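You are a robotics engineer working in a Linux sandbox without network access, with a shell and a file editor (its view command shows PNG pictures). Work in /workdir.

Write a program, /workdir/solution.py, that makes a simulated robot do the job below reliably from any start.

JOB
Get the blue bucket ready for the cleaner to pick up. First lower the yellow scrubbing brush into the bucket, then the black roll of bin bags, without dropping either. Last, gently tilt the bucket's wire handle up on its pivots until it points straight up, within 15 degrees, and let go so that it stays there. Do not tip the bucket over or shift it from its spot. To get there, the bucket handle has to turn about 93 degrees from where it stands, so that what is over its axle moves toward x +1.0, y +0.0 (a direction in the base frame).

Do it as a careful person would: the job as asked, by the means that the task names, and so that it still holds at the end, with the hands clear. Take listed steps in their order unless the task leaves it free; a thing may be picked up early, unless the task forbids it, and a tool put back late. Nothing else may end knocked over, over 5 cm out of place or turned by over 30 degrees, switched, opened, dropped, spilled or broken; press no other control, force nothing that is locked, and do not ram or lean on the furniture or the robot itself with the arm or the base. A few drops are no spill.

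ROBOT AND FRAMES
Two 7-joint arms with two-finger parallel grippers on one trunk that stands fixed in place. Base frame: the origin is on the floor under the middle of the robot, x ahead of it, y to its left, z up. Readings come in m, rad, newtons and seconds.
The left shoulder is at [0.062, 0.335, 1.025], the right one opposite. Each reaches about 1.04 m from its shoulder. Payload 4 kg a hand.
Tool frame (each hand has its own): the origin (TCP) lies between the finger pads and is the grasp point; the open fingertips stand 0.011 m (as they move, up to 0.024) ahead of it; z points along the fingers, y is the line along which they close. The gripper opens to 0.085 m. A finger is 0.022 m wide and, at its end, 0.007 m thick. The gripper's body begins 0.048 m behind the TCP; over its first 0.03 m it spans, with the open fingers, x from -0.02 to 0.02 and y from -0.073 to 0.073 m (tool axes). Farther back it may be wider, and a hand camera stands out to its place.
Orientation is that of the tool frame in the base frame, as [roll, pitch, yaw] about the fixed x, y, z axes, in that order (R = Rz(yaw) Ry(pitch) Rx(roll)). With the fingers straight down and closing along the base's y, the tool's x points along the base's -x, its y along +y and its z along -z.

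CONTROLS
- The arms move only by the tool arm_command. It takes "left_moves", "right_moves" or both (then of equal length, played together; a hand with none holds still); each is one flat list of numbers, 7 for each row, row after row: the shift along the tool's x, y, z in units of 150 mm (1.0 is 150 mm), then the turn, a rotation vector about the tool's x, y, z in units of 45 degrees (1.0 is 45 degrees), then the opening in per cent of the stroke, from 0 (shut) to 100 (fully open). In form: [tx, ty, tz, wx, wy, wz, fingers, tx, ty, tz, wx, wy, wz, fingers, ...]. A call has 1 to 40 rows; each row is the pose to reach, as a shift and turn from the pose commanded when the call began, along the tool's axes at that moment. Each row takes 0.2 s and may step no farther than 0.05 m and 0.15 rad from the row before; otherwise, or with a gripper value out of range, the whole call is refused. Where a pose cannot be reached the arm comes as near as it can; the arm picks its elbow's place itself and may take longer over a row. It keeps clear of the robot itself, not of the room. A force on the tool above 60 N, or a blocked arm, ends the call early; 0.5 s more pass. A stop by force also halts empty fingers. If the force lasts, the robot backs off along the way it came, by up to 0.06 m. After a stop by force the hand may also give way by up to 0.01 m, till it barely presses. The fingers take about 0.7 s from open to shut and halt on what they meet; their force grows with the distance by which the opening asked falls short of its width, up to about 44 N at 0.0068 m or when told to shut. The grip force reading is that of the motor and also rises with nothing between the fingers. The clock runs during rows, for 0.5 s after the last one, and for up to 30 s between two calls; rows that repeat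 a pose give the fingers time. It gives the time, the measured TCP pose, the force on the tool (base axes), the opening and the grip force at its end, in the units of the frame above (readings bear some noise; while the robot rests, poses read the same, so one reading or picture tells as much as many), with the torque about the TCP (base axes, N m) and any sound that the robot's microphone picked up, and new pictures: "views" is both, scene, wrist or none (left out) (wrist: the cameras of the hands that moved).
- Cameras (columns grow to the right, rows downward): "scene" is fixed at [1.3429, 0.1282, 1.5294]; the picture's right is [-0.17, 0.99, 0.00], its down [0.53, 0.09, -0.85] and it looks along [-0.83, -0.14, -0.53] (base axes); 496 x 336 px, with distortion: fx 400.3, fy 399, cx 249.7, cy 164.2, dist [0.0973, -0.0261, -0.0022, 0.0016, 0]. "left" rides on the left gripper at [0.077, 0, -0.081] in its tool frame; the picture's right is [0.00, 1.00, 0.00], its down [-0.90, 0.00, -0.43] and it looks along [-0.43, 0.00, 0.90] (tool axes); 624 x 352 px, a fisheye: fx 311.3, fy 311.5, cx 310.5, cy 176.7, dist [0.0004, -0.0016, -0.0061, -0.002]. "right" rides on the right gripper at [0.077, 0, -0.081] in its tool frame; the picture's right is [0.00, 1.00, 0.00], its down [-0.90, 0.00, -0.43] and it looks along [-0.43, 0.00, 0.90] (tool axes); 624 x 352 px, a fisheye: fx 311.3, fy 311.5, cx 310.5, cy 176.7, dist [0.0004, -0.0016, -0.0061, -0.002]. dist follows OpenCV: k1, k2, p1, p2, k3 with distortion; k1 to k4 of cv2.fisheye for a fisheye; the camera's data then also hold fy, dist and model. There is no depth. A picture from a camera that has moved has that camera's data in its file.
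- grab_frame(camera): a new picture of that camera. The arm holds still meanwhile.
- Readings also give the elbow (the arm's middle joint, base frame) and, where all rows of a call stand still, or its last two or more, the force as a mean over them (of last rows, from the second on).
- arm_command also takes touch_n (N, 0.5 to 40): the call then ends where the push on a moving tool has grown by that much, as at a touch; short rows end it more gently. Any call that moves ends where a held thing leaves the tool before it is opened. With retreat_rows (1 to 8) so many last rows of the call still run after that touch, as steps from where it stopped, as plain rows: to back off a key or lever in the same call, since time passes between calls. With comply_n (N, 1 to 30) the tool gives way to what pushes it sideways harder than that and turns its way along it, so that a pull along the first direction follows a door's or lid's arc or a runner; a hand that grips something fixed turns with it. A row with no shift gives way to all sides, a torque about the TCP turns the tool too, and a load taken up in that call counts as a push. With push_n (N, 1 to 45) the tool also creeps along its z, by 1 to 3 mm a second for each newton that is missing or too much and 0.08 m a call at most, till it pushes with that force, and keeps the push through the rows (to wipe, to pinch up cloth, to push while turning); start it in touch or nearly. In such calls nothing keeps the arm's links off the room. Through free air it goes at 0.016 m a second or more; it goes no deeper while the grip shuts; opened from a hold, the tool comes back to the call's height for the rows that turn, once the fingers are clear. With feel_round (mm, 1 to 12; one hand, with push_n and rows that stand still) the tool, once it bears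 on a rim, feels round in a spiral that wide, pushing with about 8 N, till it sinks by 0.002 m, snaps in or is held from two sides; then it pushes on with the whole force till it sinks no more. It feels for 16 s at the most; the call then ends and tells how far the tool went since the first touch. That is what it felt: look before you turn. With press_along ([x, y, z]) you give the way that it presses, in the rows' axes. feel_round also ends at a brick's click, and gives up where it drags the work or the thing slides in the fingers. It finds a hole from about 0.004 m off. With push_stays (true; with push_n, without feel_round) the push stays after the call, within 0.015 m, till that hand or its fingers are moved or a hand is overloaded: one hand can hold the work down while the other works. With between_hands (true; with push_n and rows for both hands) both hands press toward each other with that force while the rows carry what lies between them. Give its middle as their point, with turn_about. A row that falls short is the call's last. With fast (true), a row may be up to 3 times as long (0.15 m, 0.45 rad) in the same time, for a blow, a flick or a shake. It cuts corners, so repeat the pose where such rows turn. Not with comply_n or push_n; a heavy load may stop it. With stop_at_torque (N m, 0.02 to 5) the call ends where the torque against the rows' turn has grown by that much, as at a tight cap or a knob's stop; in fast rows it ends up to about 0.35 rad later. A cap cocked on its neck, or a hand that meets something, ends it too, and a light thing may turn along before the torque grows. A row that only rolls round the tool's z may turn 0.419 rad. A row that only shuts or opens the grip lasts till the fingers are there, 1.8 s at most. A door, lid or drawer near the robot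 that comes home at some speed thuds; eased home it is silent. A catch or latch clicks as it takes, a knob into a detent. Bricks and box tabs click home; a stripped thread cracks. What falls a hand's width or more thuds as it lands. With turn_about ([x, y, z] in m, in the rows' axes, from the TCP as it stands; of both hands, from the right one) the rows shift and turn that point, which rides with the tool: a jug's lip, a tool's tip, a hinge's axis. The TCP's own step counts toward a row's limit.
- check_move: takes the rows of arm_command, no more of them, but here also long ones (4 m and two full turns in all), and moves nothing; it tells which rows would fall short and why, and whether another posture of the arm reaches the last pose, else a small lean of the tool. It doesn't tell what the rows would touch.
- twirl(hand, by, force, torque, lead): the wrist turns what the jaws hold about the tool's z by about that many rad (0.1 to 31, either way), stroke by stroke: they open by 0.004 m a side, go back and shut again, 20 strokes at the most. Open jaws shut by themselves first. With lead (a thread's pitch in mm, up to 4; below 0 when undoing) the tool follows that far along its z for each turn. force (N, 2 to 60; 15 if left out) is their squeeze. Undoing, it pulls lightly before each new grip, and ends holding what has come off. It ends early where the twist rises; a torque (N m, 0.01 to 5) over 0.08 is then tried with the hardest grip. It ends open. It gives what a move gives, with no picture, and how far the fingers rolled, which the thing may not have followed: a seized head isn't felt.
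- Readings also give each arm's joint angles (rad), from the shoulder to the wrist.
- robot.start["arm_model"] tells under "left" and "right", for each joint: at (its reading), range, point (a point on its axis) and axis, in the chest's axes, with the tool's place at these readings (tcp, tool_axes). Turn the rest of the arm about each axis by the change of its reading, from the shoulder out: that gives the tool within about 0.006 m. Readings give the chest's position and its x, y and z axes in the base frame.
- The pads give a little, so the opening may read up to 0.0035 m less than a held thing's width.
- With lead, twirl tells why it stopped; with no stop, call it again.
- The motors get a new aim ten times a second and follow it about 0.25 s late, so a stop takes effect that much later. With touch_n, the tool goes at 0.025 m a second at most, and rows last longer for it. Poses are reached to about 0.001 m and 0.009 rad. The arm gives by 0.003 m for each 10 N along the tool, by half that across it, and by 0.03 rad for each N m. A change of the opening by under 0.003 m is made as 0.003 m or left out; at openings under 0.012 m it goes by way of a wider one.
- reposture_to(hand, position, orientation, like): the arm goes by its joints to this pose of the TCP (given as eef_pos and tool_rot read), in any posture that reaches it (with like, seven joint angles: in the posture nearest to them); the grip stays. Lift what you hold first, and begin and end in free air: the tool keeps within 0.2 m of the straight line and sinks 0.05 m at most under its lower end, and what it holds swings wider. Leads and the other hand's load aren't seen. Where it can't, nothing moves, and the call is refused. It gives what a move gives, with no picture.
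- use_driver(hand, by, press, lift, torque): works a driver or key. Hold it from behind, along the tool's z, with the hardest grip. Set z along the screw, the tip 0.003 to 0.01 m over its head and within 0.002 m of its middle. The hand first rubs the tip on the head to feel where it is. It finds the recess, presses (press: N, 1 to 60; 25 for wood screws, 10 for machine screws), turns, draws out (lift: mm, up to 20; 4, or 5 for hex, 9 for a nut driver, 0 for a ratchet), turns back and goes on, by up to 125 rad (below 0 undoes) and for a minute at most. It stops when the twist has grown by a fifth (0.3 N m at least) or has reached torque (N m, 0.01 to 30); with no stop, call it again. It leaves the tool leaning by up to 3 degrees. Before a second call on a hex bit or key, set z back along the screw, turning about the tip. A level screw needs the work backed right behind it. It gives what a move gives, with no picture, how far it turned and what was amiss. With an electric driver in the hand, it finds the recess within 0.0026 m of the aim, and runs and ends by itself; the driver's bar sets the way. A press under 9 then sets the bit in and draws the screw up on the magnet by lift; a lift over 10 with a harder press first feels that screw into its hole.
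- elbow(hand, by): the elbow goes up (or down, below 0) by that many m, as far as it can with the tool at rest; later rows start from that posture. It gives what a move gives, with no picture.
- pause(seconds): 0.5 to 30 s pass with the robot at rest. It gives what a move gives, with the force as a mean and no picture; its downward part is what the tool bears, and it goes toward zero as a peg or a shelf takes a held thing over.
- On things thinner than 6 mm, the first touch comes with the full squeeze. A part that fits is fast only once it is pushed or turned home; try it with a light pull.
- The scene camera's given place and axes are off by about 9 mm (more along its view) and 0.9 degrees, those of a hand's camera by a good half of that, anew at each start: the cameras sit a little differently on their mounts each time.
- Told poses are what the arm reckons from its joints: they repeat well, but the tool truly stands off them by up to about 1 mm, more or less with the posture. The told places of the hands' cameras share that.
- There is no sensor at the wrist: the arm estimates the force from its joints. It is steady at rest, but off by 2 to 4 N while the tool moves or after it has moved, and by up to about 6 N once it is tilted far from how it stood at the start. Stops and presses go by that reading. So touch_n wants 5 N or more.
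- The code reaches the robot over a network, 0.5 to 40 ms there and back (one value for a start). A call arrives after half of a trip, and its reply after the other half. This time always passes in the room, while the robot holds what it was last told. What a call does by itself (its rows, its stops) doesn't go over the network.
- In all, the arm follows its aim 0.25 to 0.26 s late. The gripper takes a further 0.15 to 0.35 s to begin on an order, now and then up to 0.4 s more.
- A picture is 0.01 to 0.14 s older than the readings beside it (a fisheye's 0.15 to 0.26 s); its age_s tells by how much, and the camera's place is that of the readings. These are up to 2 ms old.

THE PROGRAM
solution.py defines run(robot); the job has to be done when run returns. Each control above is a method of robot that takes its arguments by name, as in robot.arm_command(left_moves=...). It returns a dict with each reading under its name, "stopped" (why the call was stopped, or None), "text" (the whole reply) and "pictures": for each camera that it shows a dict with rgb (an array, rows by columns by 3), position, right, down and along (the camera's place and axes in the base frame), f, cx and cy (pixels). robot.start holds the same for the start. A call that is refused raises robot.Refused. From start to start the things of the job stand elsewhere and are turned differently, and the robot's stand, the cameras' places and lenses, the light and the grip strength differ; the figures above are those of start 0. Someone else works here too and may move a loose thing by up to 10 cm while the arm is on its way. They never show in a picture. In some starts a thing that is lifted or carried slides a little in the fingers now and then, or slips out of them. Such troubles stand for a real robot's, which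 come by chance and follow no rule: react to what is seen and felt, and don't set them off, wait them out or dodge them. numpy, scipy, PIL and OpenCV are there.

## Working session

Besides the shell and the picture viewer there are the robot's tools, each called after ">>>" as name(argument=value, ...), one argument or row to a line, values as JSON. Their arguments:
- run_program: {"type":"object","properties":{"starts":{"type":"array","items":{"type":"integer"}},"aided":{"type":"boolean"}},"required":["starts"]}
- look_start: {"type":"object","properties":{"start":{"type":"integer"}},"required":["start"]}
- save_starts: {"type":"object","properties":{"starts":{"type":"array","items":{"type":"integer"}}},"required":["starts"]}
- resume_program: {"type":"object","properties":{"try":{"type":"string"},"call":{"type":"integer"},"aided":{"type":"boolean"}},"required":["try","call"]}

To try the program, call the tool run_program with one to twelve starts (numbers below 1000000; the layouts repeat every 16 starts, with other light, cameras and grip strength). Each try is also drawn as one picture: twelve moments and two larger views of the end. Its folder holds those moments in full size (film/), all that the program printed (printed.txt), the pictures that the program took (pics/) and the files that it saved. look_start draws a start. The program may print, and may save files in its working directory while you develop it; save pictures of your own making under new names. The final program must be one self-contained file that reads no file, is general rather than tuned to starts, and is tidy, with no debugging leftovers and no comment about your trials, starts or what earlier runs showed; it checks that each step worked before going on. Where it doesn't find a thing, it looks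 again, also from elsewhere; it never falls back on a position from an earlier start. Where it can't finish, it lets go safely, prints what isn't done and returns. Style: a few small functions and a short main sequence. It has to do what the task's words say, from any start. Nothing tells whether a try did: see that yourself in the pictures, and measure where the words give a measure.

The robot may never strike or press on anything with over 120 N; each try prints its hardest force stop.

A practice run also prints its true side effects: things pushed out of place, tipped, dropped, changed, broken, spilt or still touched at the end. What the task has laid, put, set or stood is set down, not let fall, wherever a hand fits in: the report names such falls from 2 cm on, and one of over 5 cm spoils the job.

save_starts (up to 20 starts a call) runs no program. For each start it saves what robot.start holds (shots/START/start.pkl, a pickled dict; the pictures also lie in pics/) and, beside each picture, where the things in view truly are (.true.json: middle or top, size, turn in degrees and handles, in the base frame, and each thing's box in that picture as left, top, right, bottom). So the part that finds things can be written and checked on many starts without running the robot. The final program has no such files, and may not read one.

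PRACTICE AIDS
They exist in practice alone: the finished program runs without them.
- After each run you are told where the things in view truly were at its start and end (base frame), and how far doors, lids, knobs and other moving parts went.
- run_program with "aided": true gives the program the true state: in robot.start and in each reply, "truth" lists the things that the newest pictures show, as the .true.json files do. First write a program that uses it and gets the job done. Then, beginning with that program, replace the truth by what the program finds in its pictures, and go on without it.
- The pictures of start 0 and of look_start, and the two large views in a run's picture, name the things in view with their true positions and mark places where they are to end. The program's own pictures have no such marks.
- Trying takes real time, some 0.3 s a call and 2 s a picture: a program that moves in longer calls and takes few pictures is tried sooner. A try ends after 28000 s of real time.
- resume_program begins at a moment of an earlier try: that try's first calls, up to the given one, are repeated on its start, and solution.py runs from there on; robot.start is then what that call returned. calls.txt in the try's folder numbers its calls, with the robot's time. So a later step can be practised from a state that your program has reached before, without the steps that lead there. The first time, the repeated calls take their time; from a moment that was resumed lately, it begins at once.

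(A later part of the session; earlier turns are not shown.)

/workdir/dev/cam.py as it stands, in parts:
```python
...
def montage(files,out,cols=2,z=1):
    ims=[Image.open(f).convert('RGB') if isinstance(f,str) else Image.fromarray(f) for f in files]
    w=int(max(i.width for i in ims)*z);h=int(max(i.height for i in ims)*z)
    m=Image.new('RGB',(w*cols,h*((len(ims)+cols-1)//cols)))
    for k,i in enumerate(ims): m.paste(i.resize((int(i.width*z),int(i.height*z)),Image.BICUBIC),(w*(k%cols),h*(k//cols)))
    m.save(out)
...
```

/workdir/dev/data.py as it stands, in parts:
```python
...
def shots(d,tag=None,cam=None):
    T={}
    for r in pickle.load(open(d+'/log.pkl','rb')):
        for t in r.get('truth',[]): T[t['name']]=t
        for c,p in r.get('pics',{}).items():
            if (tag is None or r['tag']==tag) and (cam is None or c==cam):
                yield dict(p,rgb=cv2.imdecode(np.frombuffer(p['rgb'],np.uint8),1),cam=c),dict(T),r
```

```bash
cd /workdir; cat dev/aided1.py; cat dev/cam.py dev/data.py
```

```text
import pickle
LOG=[]
TR={}
TAG=['']
_play=Arm.play
def play(self, poses, **o):
    ok=_play(self,poses,**o)
    r=self.reply
    ch=[]
    for t in r.get('truth',[]):
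        old=TR.get(t['name']); TR[t['name']]=t
    e=self.pose[:3,3]-poses[-1][:3,3]
    if TAG[0] or 1: print(self.side[0],TAG[0],'t',r['t'],'p',np.round(self.pose[:3,3],3),'err',np.round(e*1000,1),round(Rotation.from_matrix(self.pose[:3,:3].T@poses[-1][:3,:3]).magnitude(),3),'op',self.opening,'F',r[self.side+'_contact_force'],'q',np.round(r[self.side+'_joint angles'],2).tolist(),r['stopped'] or '',[ (k,v) for k,v in r.items() if 'reach' in k or 'sound' in k or 'heard' in k])
    if o.get('views') or True:
        for t in r.get('truth',[]):
            if t['name'] in NAMES: print('      ',t['name'][:14],t['centre'],t.get('yaw'),t.get('tilt'),t.get('now'))
    LOG.append({k:v for k,v in r.items() if k!='pictures'})
    LOG[-1]['tag']=TAG[0]; LOG[-1]['side']=self.side
    LOG[-1]['pics']={c:dict(p,rgb=cv2.imencode('.png',p['rgb'])[1].tobytes()) for c,p in r['pictures'].items()}
    return ok
Arm.play=play
NAMES=['scrubbing brush','bucket','banded roll of bin bags','bucket handle']

BRUSH=box_edges((-0.08,0.08),(-0.025,0.025),(0,0.035))
ROLL=rings(ROLL_RADIUS,np.linspace(0,ROLL_LENGTH,12),10)

def truth(name):
    t=TR[name]
    return frame([*t['centre'][:2],t['foot_top_z'][0]],turn(t['yaw']*DEG*UP))

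def park(arm):
    p=arm.shoulder+[0.33,arm.outward*0.15,0.17]
    arm.go(frame(p,tool_axes(0,0.3)))

def view(arm,target,yaw,lean,dist,az=None):
    R=tool_axes(yaw)
    az=arm.facing(target)
    R=turn(lean*heading(az-np.pi/2))@R
    cam=np.array([0.077,0,-0.081]); along=np.array([-0.43,0,0.9])
    about=cam+dist*along
    return arm.leaned(frame(target-R@about,R),about)

def survey(arm,foot):
    az=arm.facing(foot); top=foot+BUCKET_TOP*UP
    for yaw,lean,d in [(-1.3*arm.outward,0.45,0.31),(0,0.9,0.3),(1.3*arm.outward,0.45,0.31),(0,0.45,0.28)]:
        arm.go(view(arm,top,az+yaw,lean,d),views='wrist')

def carry(arm,G,outline,goal,foot):
    """goal: object's pose; G tool pose in object frame"""
    TAG[0]='carry'+arm.side
    about=apply(np.linalg.inv(G),outline.mean(0)*[1,1,0])
    here=arm.pose
    high=foot[2]+BUCKET_TOP+0.05
    lift=high-apply(here,about)[2]
    over=goal@G
    above=shifted(over,[*(foot-apply(over,about))[:2]*0.7,high-apply(over,about)[2]])
    r1=arm.route([here,shifted(here,0.03*UP)],about)
    r2=arm.route([shifted(here,0.03*UP),shifted(here,lift*UP)],about)
    r3=arm.route([shifted(here,lift*UP),above],about)
    r4=arm.route([above,shifted(over,0.11*UP),shifted(over,0.02*UP)],about)
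    pts=np.vstack([hand_outline(arm.opening),apply(np.linalg.inv(G),outline)])
    for r in (r1,r2,r3,r4):
        print('clear',round(min(bucket_clearance(apply(p,pts),foot) for p in r),3))
        ok=arm.follow(r,step=0.025,views='wrist')
        if not ok:
            print('STOP',arm.reply['text']); arm.play([arm.pose]*5,views='both'); return False
    arm.go(shifted(over,-0.006*UP),step=0.003,touch_n=6,views='wrist')
    print('low by',np.round(arm.pose[:3,3]-over[:3,3],4))
    arm.set_fingers(min(STROKE,arm.opening+0.018))
    arm.follow(arm.route([arm.pose,shifted(over,0.06*UP),above],about),step=0.025,views='wrist')
    return True

def best_grasp(arm,cands,opening,foot):
    pts=hand_outline(opening); best=None
    for pen,g in cands:
        if not arm.reaches(g) or not arm.reaches(shifted(g,0.02*UP)): continue
        c=min(bucket_clearance(apply(shifted(g,h*UP),pts),foot) for h in (0,0.03,0.06,0.1))
        s=min(c,0.03)*30-pen
        if best is None or s>best[0]: best=(s,g,c,pen)
    print('grasp',best[0],best[2:])
    return best[1]

def run(robot):
    for t in robot.start['truth']: TR[t['name']]=t
    L,R=Arm(robot,'left'),Arm(robot,'right')
    foot=truth('bucket')[:3,3]
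    try:
        job(robot,L,R,foot)
    finally:
        pickle.dump(LOG,open('log.pkl','wb')); print(' '*1700+'.')

def job(robot,L,R,foot):
    TAG[0]='surveyL'; park(R)
    survey(L,foot)
    foot=truth('bucket')[:3,3]
    lane=(L.facing(foot)+np.pi/2+R.facing(foot))/2
    # brush
    b=truth('scrubbing brush')
    L.aperture=0.044
    L.go(frame([*b[:2,3]-[0.1,0],1.13],tool_axes(0,0.5)))
    TAG[0]='brush'; last=None
    for k in range(8):
        b=truth('scrubbing brush')
        if k>2 and np.abs(b-last).max()<0.002: break
        last=b
        yaw=bearing(b[:3,0]); p=apply(b,[-0.005,0,0.083])
        az=L.facing(p)
        cands=[(abs(r)*0.5+3*max(0,0.27-tool_axes(y,0.33,r)[0,2])+0.1*abs(wrap(y-az)),frame(p,tool_axes(y,0.33,r))) for y in (yaw,yaw+np.pi) for r in np.arange(-25,26,5)*DEG]
        g=best_grasp(L,cands,0.044,foot)
        if k==0: L.go(shifted(g,0.3*UP)); L.go(shifted(g,0.2*UP),views='wrist')
        if k==1: L.go(shifted(g,0.12*UP),views='wrist')
        if k>=2: L.go(g@frame([0,0,-0.06]),views='wrist')
    L.go(g,step=0.015,views='wrist')
    L.set_fingers(0)
    G=np.linalg.inv(b)@L.pose
    G=frame(G[:3,3],tool_axes(bearing(G[:3,0]),0.33))
    flip=0 if (b[:3,0]@g[:3,0])>0 else np.pi
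    goal=frame(foot-0.018*heading(lane)+BUCKET_FLOOR*UP,turn((lane-np.pi/2+flip)*UP))
    if not carry(L,G,BRUSH,goal,foot): return
    L.aperture=STROKE
    L.go(shifted(L.pose,0.05*UP)); park(L)
    TAG[0]='surveyR'
    survey(R,foot)
    foot=truth('bucket')[:3,3]
    TAG[0]='roll'; b=truth('banded roll of bin bags')
    R.go(frame([*b[:2,3]-[0.15,0],1.13],tool_axes(0,0.7)),views='wrist')
    for k in range(8):
        b=frame(truth('banded roll of bin bags')[:3,3])
        if k>2 and np.abs(b-last).max()<0.002: break
        last=b
        p=apply(b,[0,0,ROLL_LENGTH-0.03]); az=R.facing(p)
        cands=[(0.2*abs(y),frame(p,tool_axes(az+y,0.52))) for y in np.arange(-90,91,10)*DEG]
        g=best_grasp(R,cands,STROKE,foot)
        if k==0: R.go(g@frame([-0.1,0,-0.17]),views='wrist')
        if k==1: R.go(g@frame([-0.04,0,-0.11]),views='wrist')
        if k>=2: R.go(shifted(g,0.065*UP),views='wrist')
    R.go(g,step=0.015,views='wrist')
    R.set_fingers(0)
    b=frame(b[:3,3],turn(bearing(g[:3,0])*UP))
    G=np.linalg.inv(b)@R.pose
    goal=frame(foot+0.057*heading(lane)+BUCKET_FLOOR*UP,turn((lane+R.facing(foot))/2*UP))
    if not carry(R,G,ROLL,goal,foot): return
    TAG[0]='handle'
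    h=TR['bucket handle']; piv=np.array(h['pivot']); out=heading(bearing(np.array(h['handles'][0])-piv))
    A=L if out[1]*0.3+piv[1]>0.01 else R
    if A is L: park(R)
    else: R.go(shifted(R.pose,[-0.1,-0.05,0.03]))
    A.aperture=0.06
    def pose(phi,alpha,beta,side,gap,depth,back=0):
        c=piv+HANDLE_RADIUS*(np.sin(phi)*out+np.cos(phi)*UP)
        z=-np.cos(alpha)*out-np.sin(alpha)*UP; n=-np.sin(alpha)*out+np.cos(alpha)*UP
        y=side*n; x=np.cross(y,z); Rm=np.stack([x,y,z],1)@turn([0,beta,0])
        return frame(c+n*(A.aperture/2-GRIP_RADIUS-gap)+z*(depth-back)-Rm[:,2]*fingertip(A.aperture),Rm)
    best=None
    for side in (1,-1):
      for b0 in np.arange(-20,21,5)*DEG:
        for b1 in np.arange(-50,51,10)*DEG:
          for a1 in (65*DEG,55*DEG,45*DEG):
            ts=np.linspace(0,1,24)
            path=[pose(93*DEG*(1-t),35*DEG+t*(a1-35*DEG),b0+t*(b1-b0),side,0,0.008+0.01*np.clip((t-0.25)/0.2,0,1)) for t in ts]
            pre=pose(93*DEG,35*DEG,b0,side,0.006,0.008,0.08)
            if all(A.reaches(p) for p in path[::4]+[path[-1],pre]):
                tw=max(abs(A.swing_twist(p)[3]-A.facing(p[:3,3])) for p in (path[0],path[-1]))
                s=3*abs(b0)+0.5*abs(b1)-a1+0.5*tw
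                if best is None or s<best[0]: best=(s,side,b0,b1,a1,path,pre)
    s,side,b0,b1,a1,path,pre=best
    print('handle plan',A.side,side,b0/DEG,b1/DEG,a1/DEG)
    A.go(shifted(pre,0.15*UP),pre,views='wrist')
    A.follow([pose(93*DEG,35*DEG,b0,side,0.006,0.008)],step=0.01,views='wrist')
    A.follow(path[:8],step=0.005,views='wrist')
    A.follow(path[8:],step=0.006,views='wrist')
    A.follow([pose(0,a1,b1,side,0.012,0.018),pose(0,a1,b1,side,0.012,0.018,0.1)],step=0.01,views='both')
    A.reply=robot.pause(seconds=3)
    park(A)
    robot.grab_frame(camera='scene')
import numpy as np, cv2, json
from PIL import Image
def load(prefix):
    c=json.load(open(prefix+'.json'))
    c={k:(np.array(v) if isinstance(v,list) else v) for k,v in c.items()}
    c['rgb']=np.array(Image.open(prefix+'.png').convert('RGB'))
    return c
def project(c,P):
    P=np.atleast_2d(P)-c['position']
    x,y,z=P@c['right'],P@c['down'],P@c['along']
    k=c['dist']
    if c['model']=='fisheye':
        r=np.hypot(x,y)+1e-12; t=np.arctan2(r,z)
        td=t*(1+k[0]*t**2+k[1]*t**4+k[2]*t**6+k[3]*t**8)
        u,v=td*x/r,td*y/r
    else:
        a,b=x/z,y/z; r2=a*a+b*b; g=1+k[0]*r2+k[1]*r2**2+k[4]*r2**3
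        u=a*g+2*k[2]*a*b+k[3]*(r2+2*a*a); v=b*g+k[2]*(r2+2*b*b)+2*k[3]*a*b
    return np.stack([c['f']*u+c['cx'],c['fy']*v+c['cy']],-1)
def rays(c,uv):
    uv=np.atleast_2d(np.asarray(uv,float))
    u=(uv[:,0]-c['cx'])/c['f']; v=(uv[:,1]-c['cy'])/c['fy']; k=c['dist']
    if c['model']=='fisheye':
        td=np.hypot(u,v)+1e-12; t=td.copy()
        for _ in range(8): t=td/(1+k[0]*t**2+k[1]*t**4+k[2]*t**6+k[3]*t**8)
        d=np.stack([np.sin(t)*u/td,np.sin(t)*v/td,np.cos(t)],-1)
    else:
        a,b=u.copy(),v.copy()
        for _ in range(10):
            r2=a*a+b*b; g=1+k[0]*r2+k[1]*r2**2+k[4]*r2**3
            a=(u-2*k[2]*a*b-k[3]*(r2+2*a*a))/g; b=(v-k[2]*(r2+2*b*b)-2*k[3]*a*b)/g
        d=np.stack([a,b,np.ones_like(a)],-1); d/=np.linalg.norm(d,axis=1)[:,None]
    return d@np.array([c['right'],c['down'],c['along']])
def montage(files,out,cols=2,z=1):
    ims=[Image.open(f).convert('RGB') if isinstance(f,str) else Image.fromarray(f) for f in files]
    w=int(max(i.width for i in ims)*z);h=int(max(i.height for i in ims)*z)
    m=Image.new('RGB',(w*cols,h*((len(ims)+cols-1)//cols)))
    for k,i in enumerate(ims): m.paste(i.resize((int(i.width*z),int(i.height*z)),Image.BICUBIC),(w*(k%cols),h*(k//cols)))
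    m.save(out)
def plot(series,out,W=1400,H=600,xr=None,yr=None,equal=False):
    X=np.concatenate([s[0] for s in series]);Y=np.concatenate([s[1] for s in series])
    xr=xr or (X.min(),X.max()); yr=yr or (Y.min(),Y.max())
    if equal: H=int(W*(yr[1]-yr[0])/(xr[1]-xr[0]))
    im=np.full((H+40,W+70,3),255,np.uint8)
    fx=lambda x:(60+(np.asarray(x)-xr[0])/(xr[1]-xr[0])*W).astype(int); fy=lambda y:(10+H-(np.asarray(y)-yr[0])/(yr[1]-yr[0])*H).astype(int)
    def ticks(r):
        st=10**np.floor(np.log10((r[1]-r[0])/8)); st*=[m for m in (1,2,5,10) if (r[1]-r[0])/(st*m)<20][0]
        return np.arange(np.ceil(r[0]/st)*st,r[1],st)
    for t in ticks(xr): cv2.line(im,(int(fx(t)),10),(int(fx(t)),H+10),(220,220,220)); cv2.putText(im,'%.4g'%round(t,6),(int(fx(t))-15,H+28),0,0.4,(0,0,0))
    for t in ticks(yr): cv2.line(im,(60,int(fy(t))),(W+60,int(fy(t))),(220,220,220)); cv2.putText(im,'%.4g'%round(t,6),(2,int(fy(t))+4),0,0.4,(0,0,0))
    col=[(255,0,0),(0,160,0),(0,0,255),(200,160,0),(200,0,200),(0,180,180),(0,0,0),(130,130,130)]
    for k,(x,y) in enumerate(series):
        for a,b in zip(fx(x),fy(y)): cv2.circle(im,(int(a),int(b)),2,col[k%8],-1)
    Image.fromarray(im).save(out)
import pickle,numpy as np,cv2
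def shots(d,tag=None,cam=None):
    T={}
    for r in pickle.load(open(d+'/log.pkl','rb')):
        for t in r.get('truth',[]): T[t['name']]=t
        for c,p in r.get('pics',{}).items():
            if (tag is None or r['tag']==tag) and (cam is None or c==cam):
                yield dict(p,rgb=cv2.imdecode(np.frombuffer(p['rgb'],np.uint8),1),cam=c),dict(T),r
```

```bash
cd /workdir; cat dev/fitrim.py dev/fitrim2.py; cat dev/held.py dev/moves.py; python3 dev/held.py runs/007_*; python3 dev/moves.py runs/007_*
```

```text
from cam import *
from scipy.optimize import least_squares
from scipy.spatial.transform import Rotation as Rot
from scipy import ndimage as ni
def blue(c):
    f=cv2.GaussianBlur(c['rgb'].astype(np.float32),(0,0),0.7)
    return (f[...,2]-f[...,0])/(f[...,2]+f[...,0]+10), f
def adj(c,x):
    A=np.array([c['right'],c['down'],c['along']])
    B=Rot.from_rotvec(x[3:6]).as_matrix().T@A
    d=dict(c); d['position']=c['position']+x[:3]@A; d['right'],d['down'],d['along']=B
    return d
def edges(c,ctr,R=0.138,z=0.982,span=14):
    a=np.linspace(0,2*np.pi,180,endpoint=False)
    P=np.stack([ctr[0]+R*np.cos(a),ctr[1]+R*np.sin(a),z+0*a],-1)
    u=project(c,P); t=np.roll(u,-1,0)-np.roll(u,1,0); n=np.stack([t[:,1],-t[:,0]],-1); n/=np.linalg.norm(n,axis=1)[:,None]
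    n*=np.sign(np.sum(n*(u-u.mean(0)),1))[:,None]
    b,f=blue(c); ch=f[...,2]-f[...,0]
    s=np.arange(-span,span+.01,.25); out=[];ang=[]
    for ui,ni_,ai in zip(u,n,a):
        q=ui+s[:,None]*ni_
        if q.min()<1 or q[:,0].max()>622 or q[:,1].max()>350: continue
        v=ni.map_coordinates(ch,q.T[::-1],order=1); bb=ni.map_coordinates(b,q.T[::-1],order=1); lum=ni.map_coordinates(f.mean(-1),q.T[::-1],order=1)
        k=np.where((bb[:-1]>.25)&(bb[1:]<=.25))[0]
        if len(k)!=1 or bb[0]<.3 or bb[-1]>.15 or lum[-1]<45: continue
        k=k[0]
        if k<12 or k>len(s)-13: continue
        h=(v[k-11]+v[k+11])/2
        kk=np.where((v[:-1]>h)&(v[1:]<=h))[0]
        if not len(kk): continue
        kk=kk[np.argmin(abs(kk-k))]
        out.append(q[kk]+(v[kk]-h)/(v[kk]-v[kk+1])*.25*ni_); ang.append(ai)
    return np.array(out),np.array(ang)
if __name__=='__main__':
    C=[load('../runs/003_start2/pics/%s_left'%k) for k in ['013','015','016','018','020','010']]
    ctr=np.array([0.623,-0.015])
    E=[edges(c,ctr) for c in C]
    def rad(c,e,x):
        c=adj(c,x); d=rays(c,e); P=c['position']+d*((x[8]-c['position'][2])/d[:,2])[:,None]
        return np.hypot(P[:,0]-x[6],P[:,1]-x[7])
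    def res(x): return np.concatenate([(rad(c,e,x)-x[9])[abs((a+np.pi/2+np.pi)%(2*np.pi)-np.pi)>0.6]/0.0005 for c,(e,a) in zip(C,E)]+[x[:3]/0.004,x[3:6]/0.006])
    r=least_squares(res,[0,0,0,0,0,0,*ctr,0.982,0.131],loss='cauchy',x_scale=0.001)
    print(np.round(r.x,4)); np.save('cal003.npy',r.x)
    plot([(np.degrees(a),rad(c,e,r.x)) for c,(e,a) in zip(C,E)],'../pics/z.png')
from fitrim import *
C=[load('../runs/003_start2/pics/%s_left'%k) for k in ['013','015','016','018','020','010']]
ctr=np.array([0.623,-0.015])
E=[edges(c,ctr) for c in C]
def dist(c,e,x):
    c=adj(c,x); d=rays(c,e); P=c['position']+d*((x[8]-c['position'][2])/d[:,2])[:,None]
    q=P[:,:2]-x[6:8]; r=np.hypot(*q.T); dr=np.sum(q*d[:,:2],1)/r
    cos=abs(d[:,2])/np.hypot(d[:,2],dr)
    return (r-x[9])*cos-x[10]
def res(x): return np.concatenate([(dist(c,e,x))[abs((a+np.pi/2+np.pi)%(2*np.pi)-np.pi)>0.6]/0.0003 for c,(e,a) in zip(C,E)]+[x[:3]/0.004,x[3:6]/0.006])
r=least_squares(res,[0,0,0,0,0,0,*ctr,0.982,0.134,0.004],loss='cauchy',x_scale=0.001)
print(np.round(r.x,4)); np.save('cal003.npy',r.x)
plot([(np.degrees(a),dist(c,e,r.x)) for c,(e,a) in zip(C,E)],'../pics/z.png',yr=(-.003,.012))
x=r.x
def rect(c,O,U,V,ur,vr,res=0.0005,g=.02):
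    us=np.arange(ur[0],ur[1],res); vs=np.arange(vr[0],vr[1],res)
    P=O+us[None,:,None]*U+vs[:,None,None]*V
    uv=project(c,P.reshape(-1,3)).reshape(len(vs),len(us),2).astype(np.float32)
    im=cv2.remap(c['rgb'],uv[...,0],uv[...,1],cv2.INTER_CUBIC)
    im=(255*(im/255.)**0.7).astype(np.uint8)
    for u in np.arange(np.ceil(ur[0]/g)*g,ur[1],g):
        x=int(round((u-ur[0])/res)); im[::3,min(x,im.shape[1]-1)]=(255,0,0); cv2.putText(im,str(int(round(u*1000))),(x-12,12),0,0.35,(255,255,255))
    for v in np.arange(np.ceil(vr[0]/g)*g,vr[1],g):
        y=int(round((v-vr[0])/res)); im[min(y,im.shape[0]-1),::3]=(255,0,0); cv2.putText(im,str(int(round(v*1000))),(0,y),0,0.35,(255,255,255))
    return im
X,Y,Z=np.eye(3)
ims=[rect(adj(C[4],x),np.array([*ctr,0.727]),X,-Y,(-.17,.17),(-.17,.17)),rect(adj(C[0],x),np.array([*ctr,0.98]),X,-Y,(-.17,.17),(-.17,.17)),rect(adj(C[5],x),np.array([*ctr,0.957]),X,-Y,(-.17,.17),(-.17,.17))]
a=np.radians(-128); U=np.array([np.cos(a),np.sin(a),0]); V=np.array([np.sin(a),-np.cos(a),0])
for k,z in [('025',.755),('027',.755),('025',.795)]:
    ims.append(rect(adj(load('../runs/003_start2/pics/%s_left'%k),x),np.array([.638,.387,z]),U,V,(-.1,.1),(-.1,.1),0.0003,.01))
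montage(ims,'../pics/z2.png',3)
import pickle,sys,numpy as np
from scipy.spatial.transform import Rotation as Rot
N={'left':'scrubbing brush','right':'banded roll of bin bags'}
for d in sys.argv[1:]:
    L=pickle.load(open(d+'/log.pkl','rb')); out={}
    for r in L:
        s=r['side']; p=np.array(r[s+'_eef_pos']); R=Rot.from_euler('xyz',r[s+'_tool_rot']).as_matrix()
        if r[s+'_finger_force']>10:
            for t in r.get('truth',[]):
                if t['name']==N[s]: out.setdefault(s,[]).append(R.T@(np.array(t['centre'])-p))
    print(d,{s:(len(v),np.round(np.ptp(v,axis=0)*1000,1).tolist()) for s,v in out.items()})
import pickle,sys,numpy as np,glob
N=['scrubbing brush','bucket','banded roll of bin bags']
for d in sys.argv[1:]:
    L=pickle.load(open(d+'/log.pkl','rb')); last={}; rel=None
    print('==',d)
    for r in L:
        s=r['side']; p=np.array(r[s+'_eef_pos'])
        if r['stopped']: print('   stop',r['tag'],r['t'],r['stopped'][:150])
        for t in r.get('truth',[]):
            if t['name'] in N:
                c=np.array(t['centre']); o=last.get(t['name'])
                if r['tag'].startswith('carry'):
                    if t['name']==(N[0] if s=='left' else N[2]) and r[s+'_finger_force']>5: print('   held',r['t'],round(np.linalg.norm(c-p),3),'tilt',t['tilt'],'op',r[s+'_opening'],r[s+'_finger_force']) if rel is None or abs(np.linalg.norm(c-p)-rel)>0.0025 else 0; rel=np.linalg.norm(c-p)
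                elif o is not None and np.linalg.norm(c-o)>0.003 and r[s+'_finger_force']<5: print('   moved',r['tag'],r['t'],t['name'],o,c,'tcp',p)
                last[t['name']]=c
runs/007_start17 {'left': (6, [1.3, 0.5, 0.5]), 'right': (6, [0.6, 0.6, 1.1])}
runs/007_start18 {'left': (6, [1.0, 0.7, 0.8]), 'right': (6, [1.0, 0.2, 0.5])}
runs/007_start19 {'left': (6, [1.0, 1.1, 0.4]), 'right': (6, [1.0, 0.8, 0.8])}
runs/007_start21 {'left': (6, [0.7, 1.0, 0.6]), 'right': (6, [0.8, 1.2, 0.8])}
runs/007_start22 {'left': (6, [0.4, 1.2, 0.9]), 'right': (6, [0.7, 0.6, 1.1])}
runs/007_start23 {'left': (6, [0.7, 1.3, 0.5]), 'right': (6, [0.2, 0.9, 0.8])}
runs/007_start24 {'left': (6, [0.7, 1.5, 0.5]), 'right': (6, [0.8, 1.0, 0.4])}
runs/007_start25 {'left': (6, [0.9, 0.8, 1.0]), 'right': (6, [0.7, 1.2, 0.6])}
runs/007_start27 {'left': (6, [0.9, 1.0, 0.6]), 'right': (6, [1.1, 0.8, 0.5])}
runs/007_start28 {'left': (6, [0.8, 0.6, 0.9]), 'right': (6, [0.6, 0.9, 0.6])}
runs/007_start29 {'left': (6, [0.9, 1.0, 0.6]), 'right': (6, [0.3, 0.9, 0.5])}
runs/007_start30 {'left': (6, [0.8, 0.7, 0.6]), 'right': (6, [0.6, 1.1, 0.7])}
== runs/007_start17
   held 26.0 0.042 tilt 0 op 0.0256 38.2
   stop carryleft 40.5 stopped in row 11 (left hand): the force on the tool changed by as much as was asked; the commanded pose now lies on the row's line, as far along as t
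   held 65.2 0.065 tilt 0 op 0.0517 37.3
   stop carryright 79.8 stopped in row 11 (right hand): the force on the tool changed by as much as was asked; the commanded pose now lies on the row's line, as far along as 
== runs/007_start18
   held 27.3 0.041 tilt 0 op 0.0257 44.7
   stop carryleft 42.5 stopped in row 11 (left hand): the force on the tool changed by as much as was asked; the commanded pose now lies on the row's line, as far along as t
   held 66.1 0.065 tilt 0 op 0.0512 44.3
   stop carryright 80.4 stopped in row 11 (right hand): the force on the tool changed by as much as was asked; the commanded pose now lies on the row's line, as far along as 
== runs/007_start19
   held 26.7 0.04 tilt 0 op 0.0256 40.6
   stop carryleft 40.6 stopped in row 11 (left hand): the force on the tool changed by as much as was asked; the commanded pose now lies on the row's line, as far along as t
   held 67.3 0.065 tilt 0 op 0.0517 40.0
== runs/007_start21
   held 26.7 0.042 tilt 0 op 0.0256 41.1
   stop carryleft 40.2 stopped in row 11 (left hand): the force on the tool changed by as much as was asked; the commanded pose now lies on the row's line, as far along as t
   held 65.7 0.065 tilt 0 op 0.052 40.7
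   stop carryright 79.6 stopped in row 11 (right hand): the force on the tool changed by as much as was asked; the commanded pose now lies on the row's line, as far along as 
== runs/007_start22
   held 26.0 0.041 tilt 0 op 0.0264 20.6
   stop carryleft 39.1 stopped in row 11 (left hand): the force on the tool changed by as much as was asked; the commanded pose now lies on the row's line, as far along as t
   held 63.0 0.066 tilt 0 op 0.0517 20.7
   stop carryright 78.2 stopped in row 11 (right hand): the force on the tool changed by as much as was asked; the commanded pose now lies on the row's line, as far along as 
== runs/007_start23
   held 28.3 0.041 tilt 0 op 0.026 36.2
   stop carryleft 41.8 stopped in row 11 (left hand): the force on the tool changed by as much as was asked; the commanded pose now lies on the row's line, as far along as t
   held 67.5 0.066 tilt 0 op 0.052 36.4
   stop carryright 81.9 stopped in row 11 (right hand): the force on the tool changed by as much as was asked; the commanded pose now lies on the row's line, as far along as 
== runs/007_start24
   held 28.2 0.041 tilt 0 op 0.0256 23.5
   stop carryleft 43.7 stopped in row 11 (left hand): the force on the tool changed by as much as was asked; the commanded pose now lies on the row's line, as far along as t
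   held 68.4 0.066 tilt 0 op 0.0517 23.8
   stop carryright 83.1 stopped in row 11 (right hand): the force on the tool changed by as much as was asked; the commanded pose now lies on the row's line, as far along as 
== runs/007_start25
   held 28.0 0.042 tilt 0 op 0.0256 23.3
   stop carryleft 43.0 stopped in row 11 (left hand): the force on the tool changed by as much as was asked; the commanded pose now lies on the row's line, as far along as t
   held 68.5 0.066 tilt 0 op 0.052 23.7
   stop carryright 83.2 stopped in row 11 (right hand): the force on the tool changed by as much as was asked; the commanded pose now lies on the row's line, as far along as 
== runs/007_start27
   held 28.3 0.041 tilt 0 op 0.0255 40.2
   stop carryleft 43.0 stopped in row 11 (left hand): the force on the tool changed by as much as was asked; the commanded pose now lies on the row's line, as far along as t
   held 67.5 0.066 tilt 0 op 0.0519 39.0
== runs/007_start28
   held 26.9 0.041 tilt 0 op 0.0255 27.2
   stop carryleft 41.1 stopped in row 11 (left hand): the force on the tool changed by as much as was asked; the commanded pose now lies on the row's line, as far along as t
   held 67.4 0.066 tilt 0 op 0.0513 26.6
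   stop carryright 80.2 stopped in row 11 (right hand): the force on the tool changed by as much as was asked; the commanded pose now lies on the row's line, as far along as 
== runs/007_start29
   held 27.2 0.042 tilt 0 op 0.0255 27.5
   stop carryleft 40.0 stopped in row 11 (left hand): the force on the tool changed by as much as was asked; the commanded pose now lies on the row's line, as far along as t
   held 64.5 0.066 tilt 0 op 0.0514 27.2
   stop carryright 78.2 stopped in row 11 (right hand): the force on the tool changed by as much as was asked; the commanded pose now lies on the row's line, as far along as 
== runs/007_start30
   held 26.6 0.042 tilt 0 op 0.0256 19.7
   stop carryleft 39.5 stopped in row 11 (left hand): the force on the tool changed by as much as was asked; the commanded pose now lies on the row's line, as far along as t
   held 64.9 0.066 tilt 0 op 0.0519 19.0
```

```bash
cd /workdir/dev; ls ../shots/0 ../shots/0/pics; python3 - <<'E'
from cam import *
import glob
fs=[]
for s in range(16):
    fs.append(glob.glob(f'../shots/{s}/pics/*scene.png')[0])
montage(fs,'../pics/m_scene.png',4,0.9)
from data import *
ims=[p['rgb'] for p,t,r in shots('../runs/006_start4')]
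print([(r['tag'],p['cam']) for p,t,r in shots('../runs/006_start4')])
montage(ims[:20],'../pics/m_a.png',4,0.75)
montage(ims[20:],'../pics/m_b.png',4,0.75)
E
```

```text
../shots/0:
pics
start.pkl

../shots/0/pics:
000_left.json
000_left.png
000_left.true.json
000_right.json
000_right.png
000_right.true.json
000_scene.json
000_scene.png
000_scene.true.json
[('surveyL', 'left'), ('surveyL', 'left'), ('surveyL', 'left'), ('surveyL', 'left'), ('surveyL', 'left'), ('brush', 'left'), ('brush', 'left'), ('brush', 'left'), ('brush', 'left'), ('carryleft', 'left'), ('carryleft', 'left'), ('carryleft', 'left'), ('carryleft', 'left'), ('carryleft', 'left'), ('carryleft', 'left'), ('surveyR', 'right'), ('surveyR', 'right'), ('surveyR', 'right'), ('surveyR', 'right'), ('roll', 'right'), ('roll', 'right'), ('roll', 'right'), ('roll', 'right'), ('roll', 'right'), ('carryright', 'right'), ('carryright', 'right'), ('carryright', 'right'), ('carryright', 'right'), ('carryright', 'right'), ('carryright', 'right'), ('handle', 'right'), ('handle', 'right'), ('handle', 'right'), ('handle', 'right'), ('handle', 'scene'), ('handle', 'right')]
```

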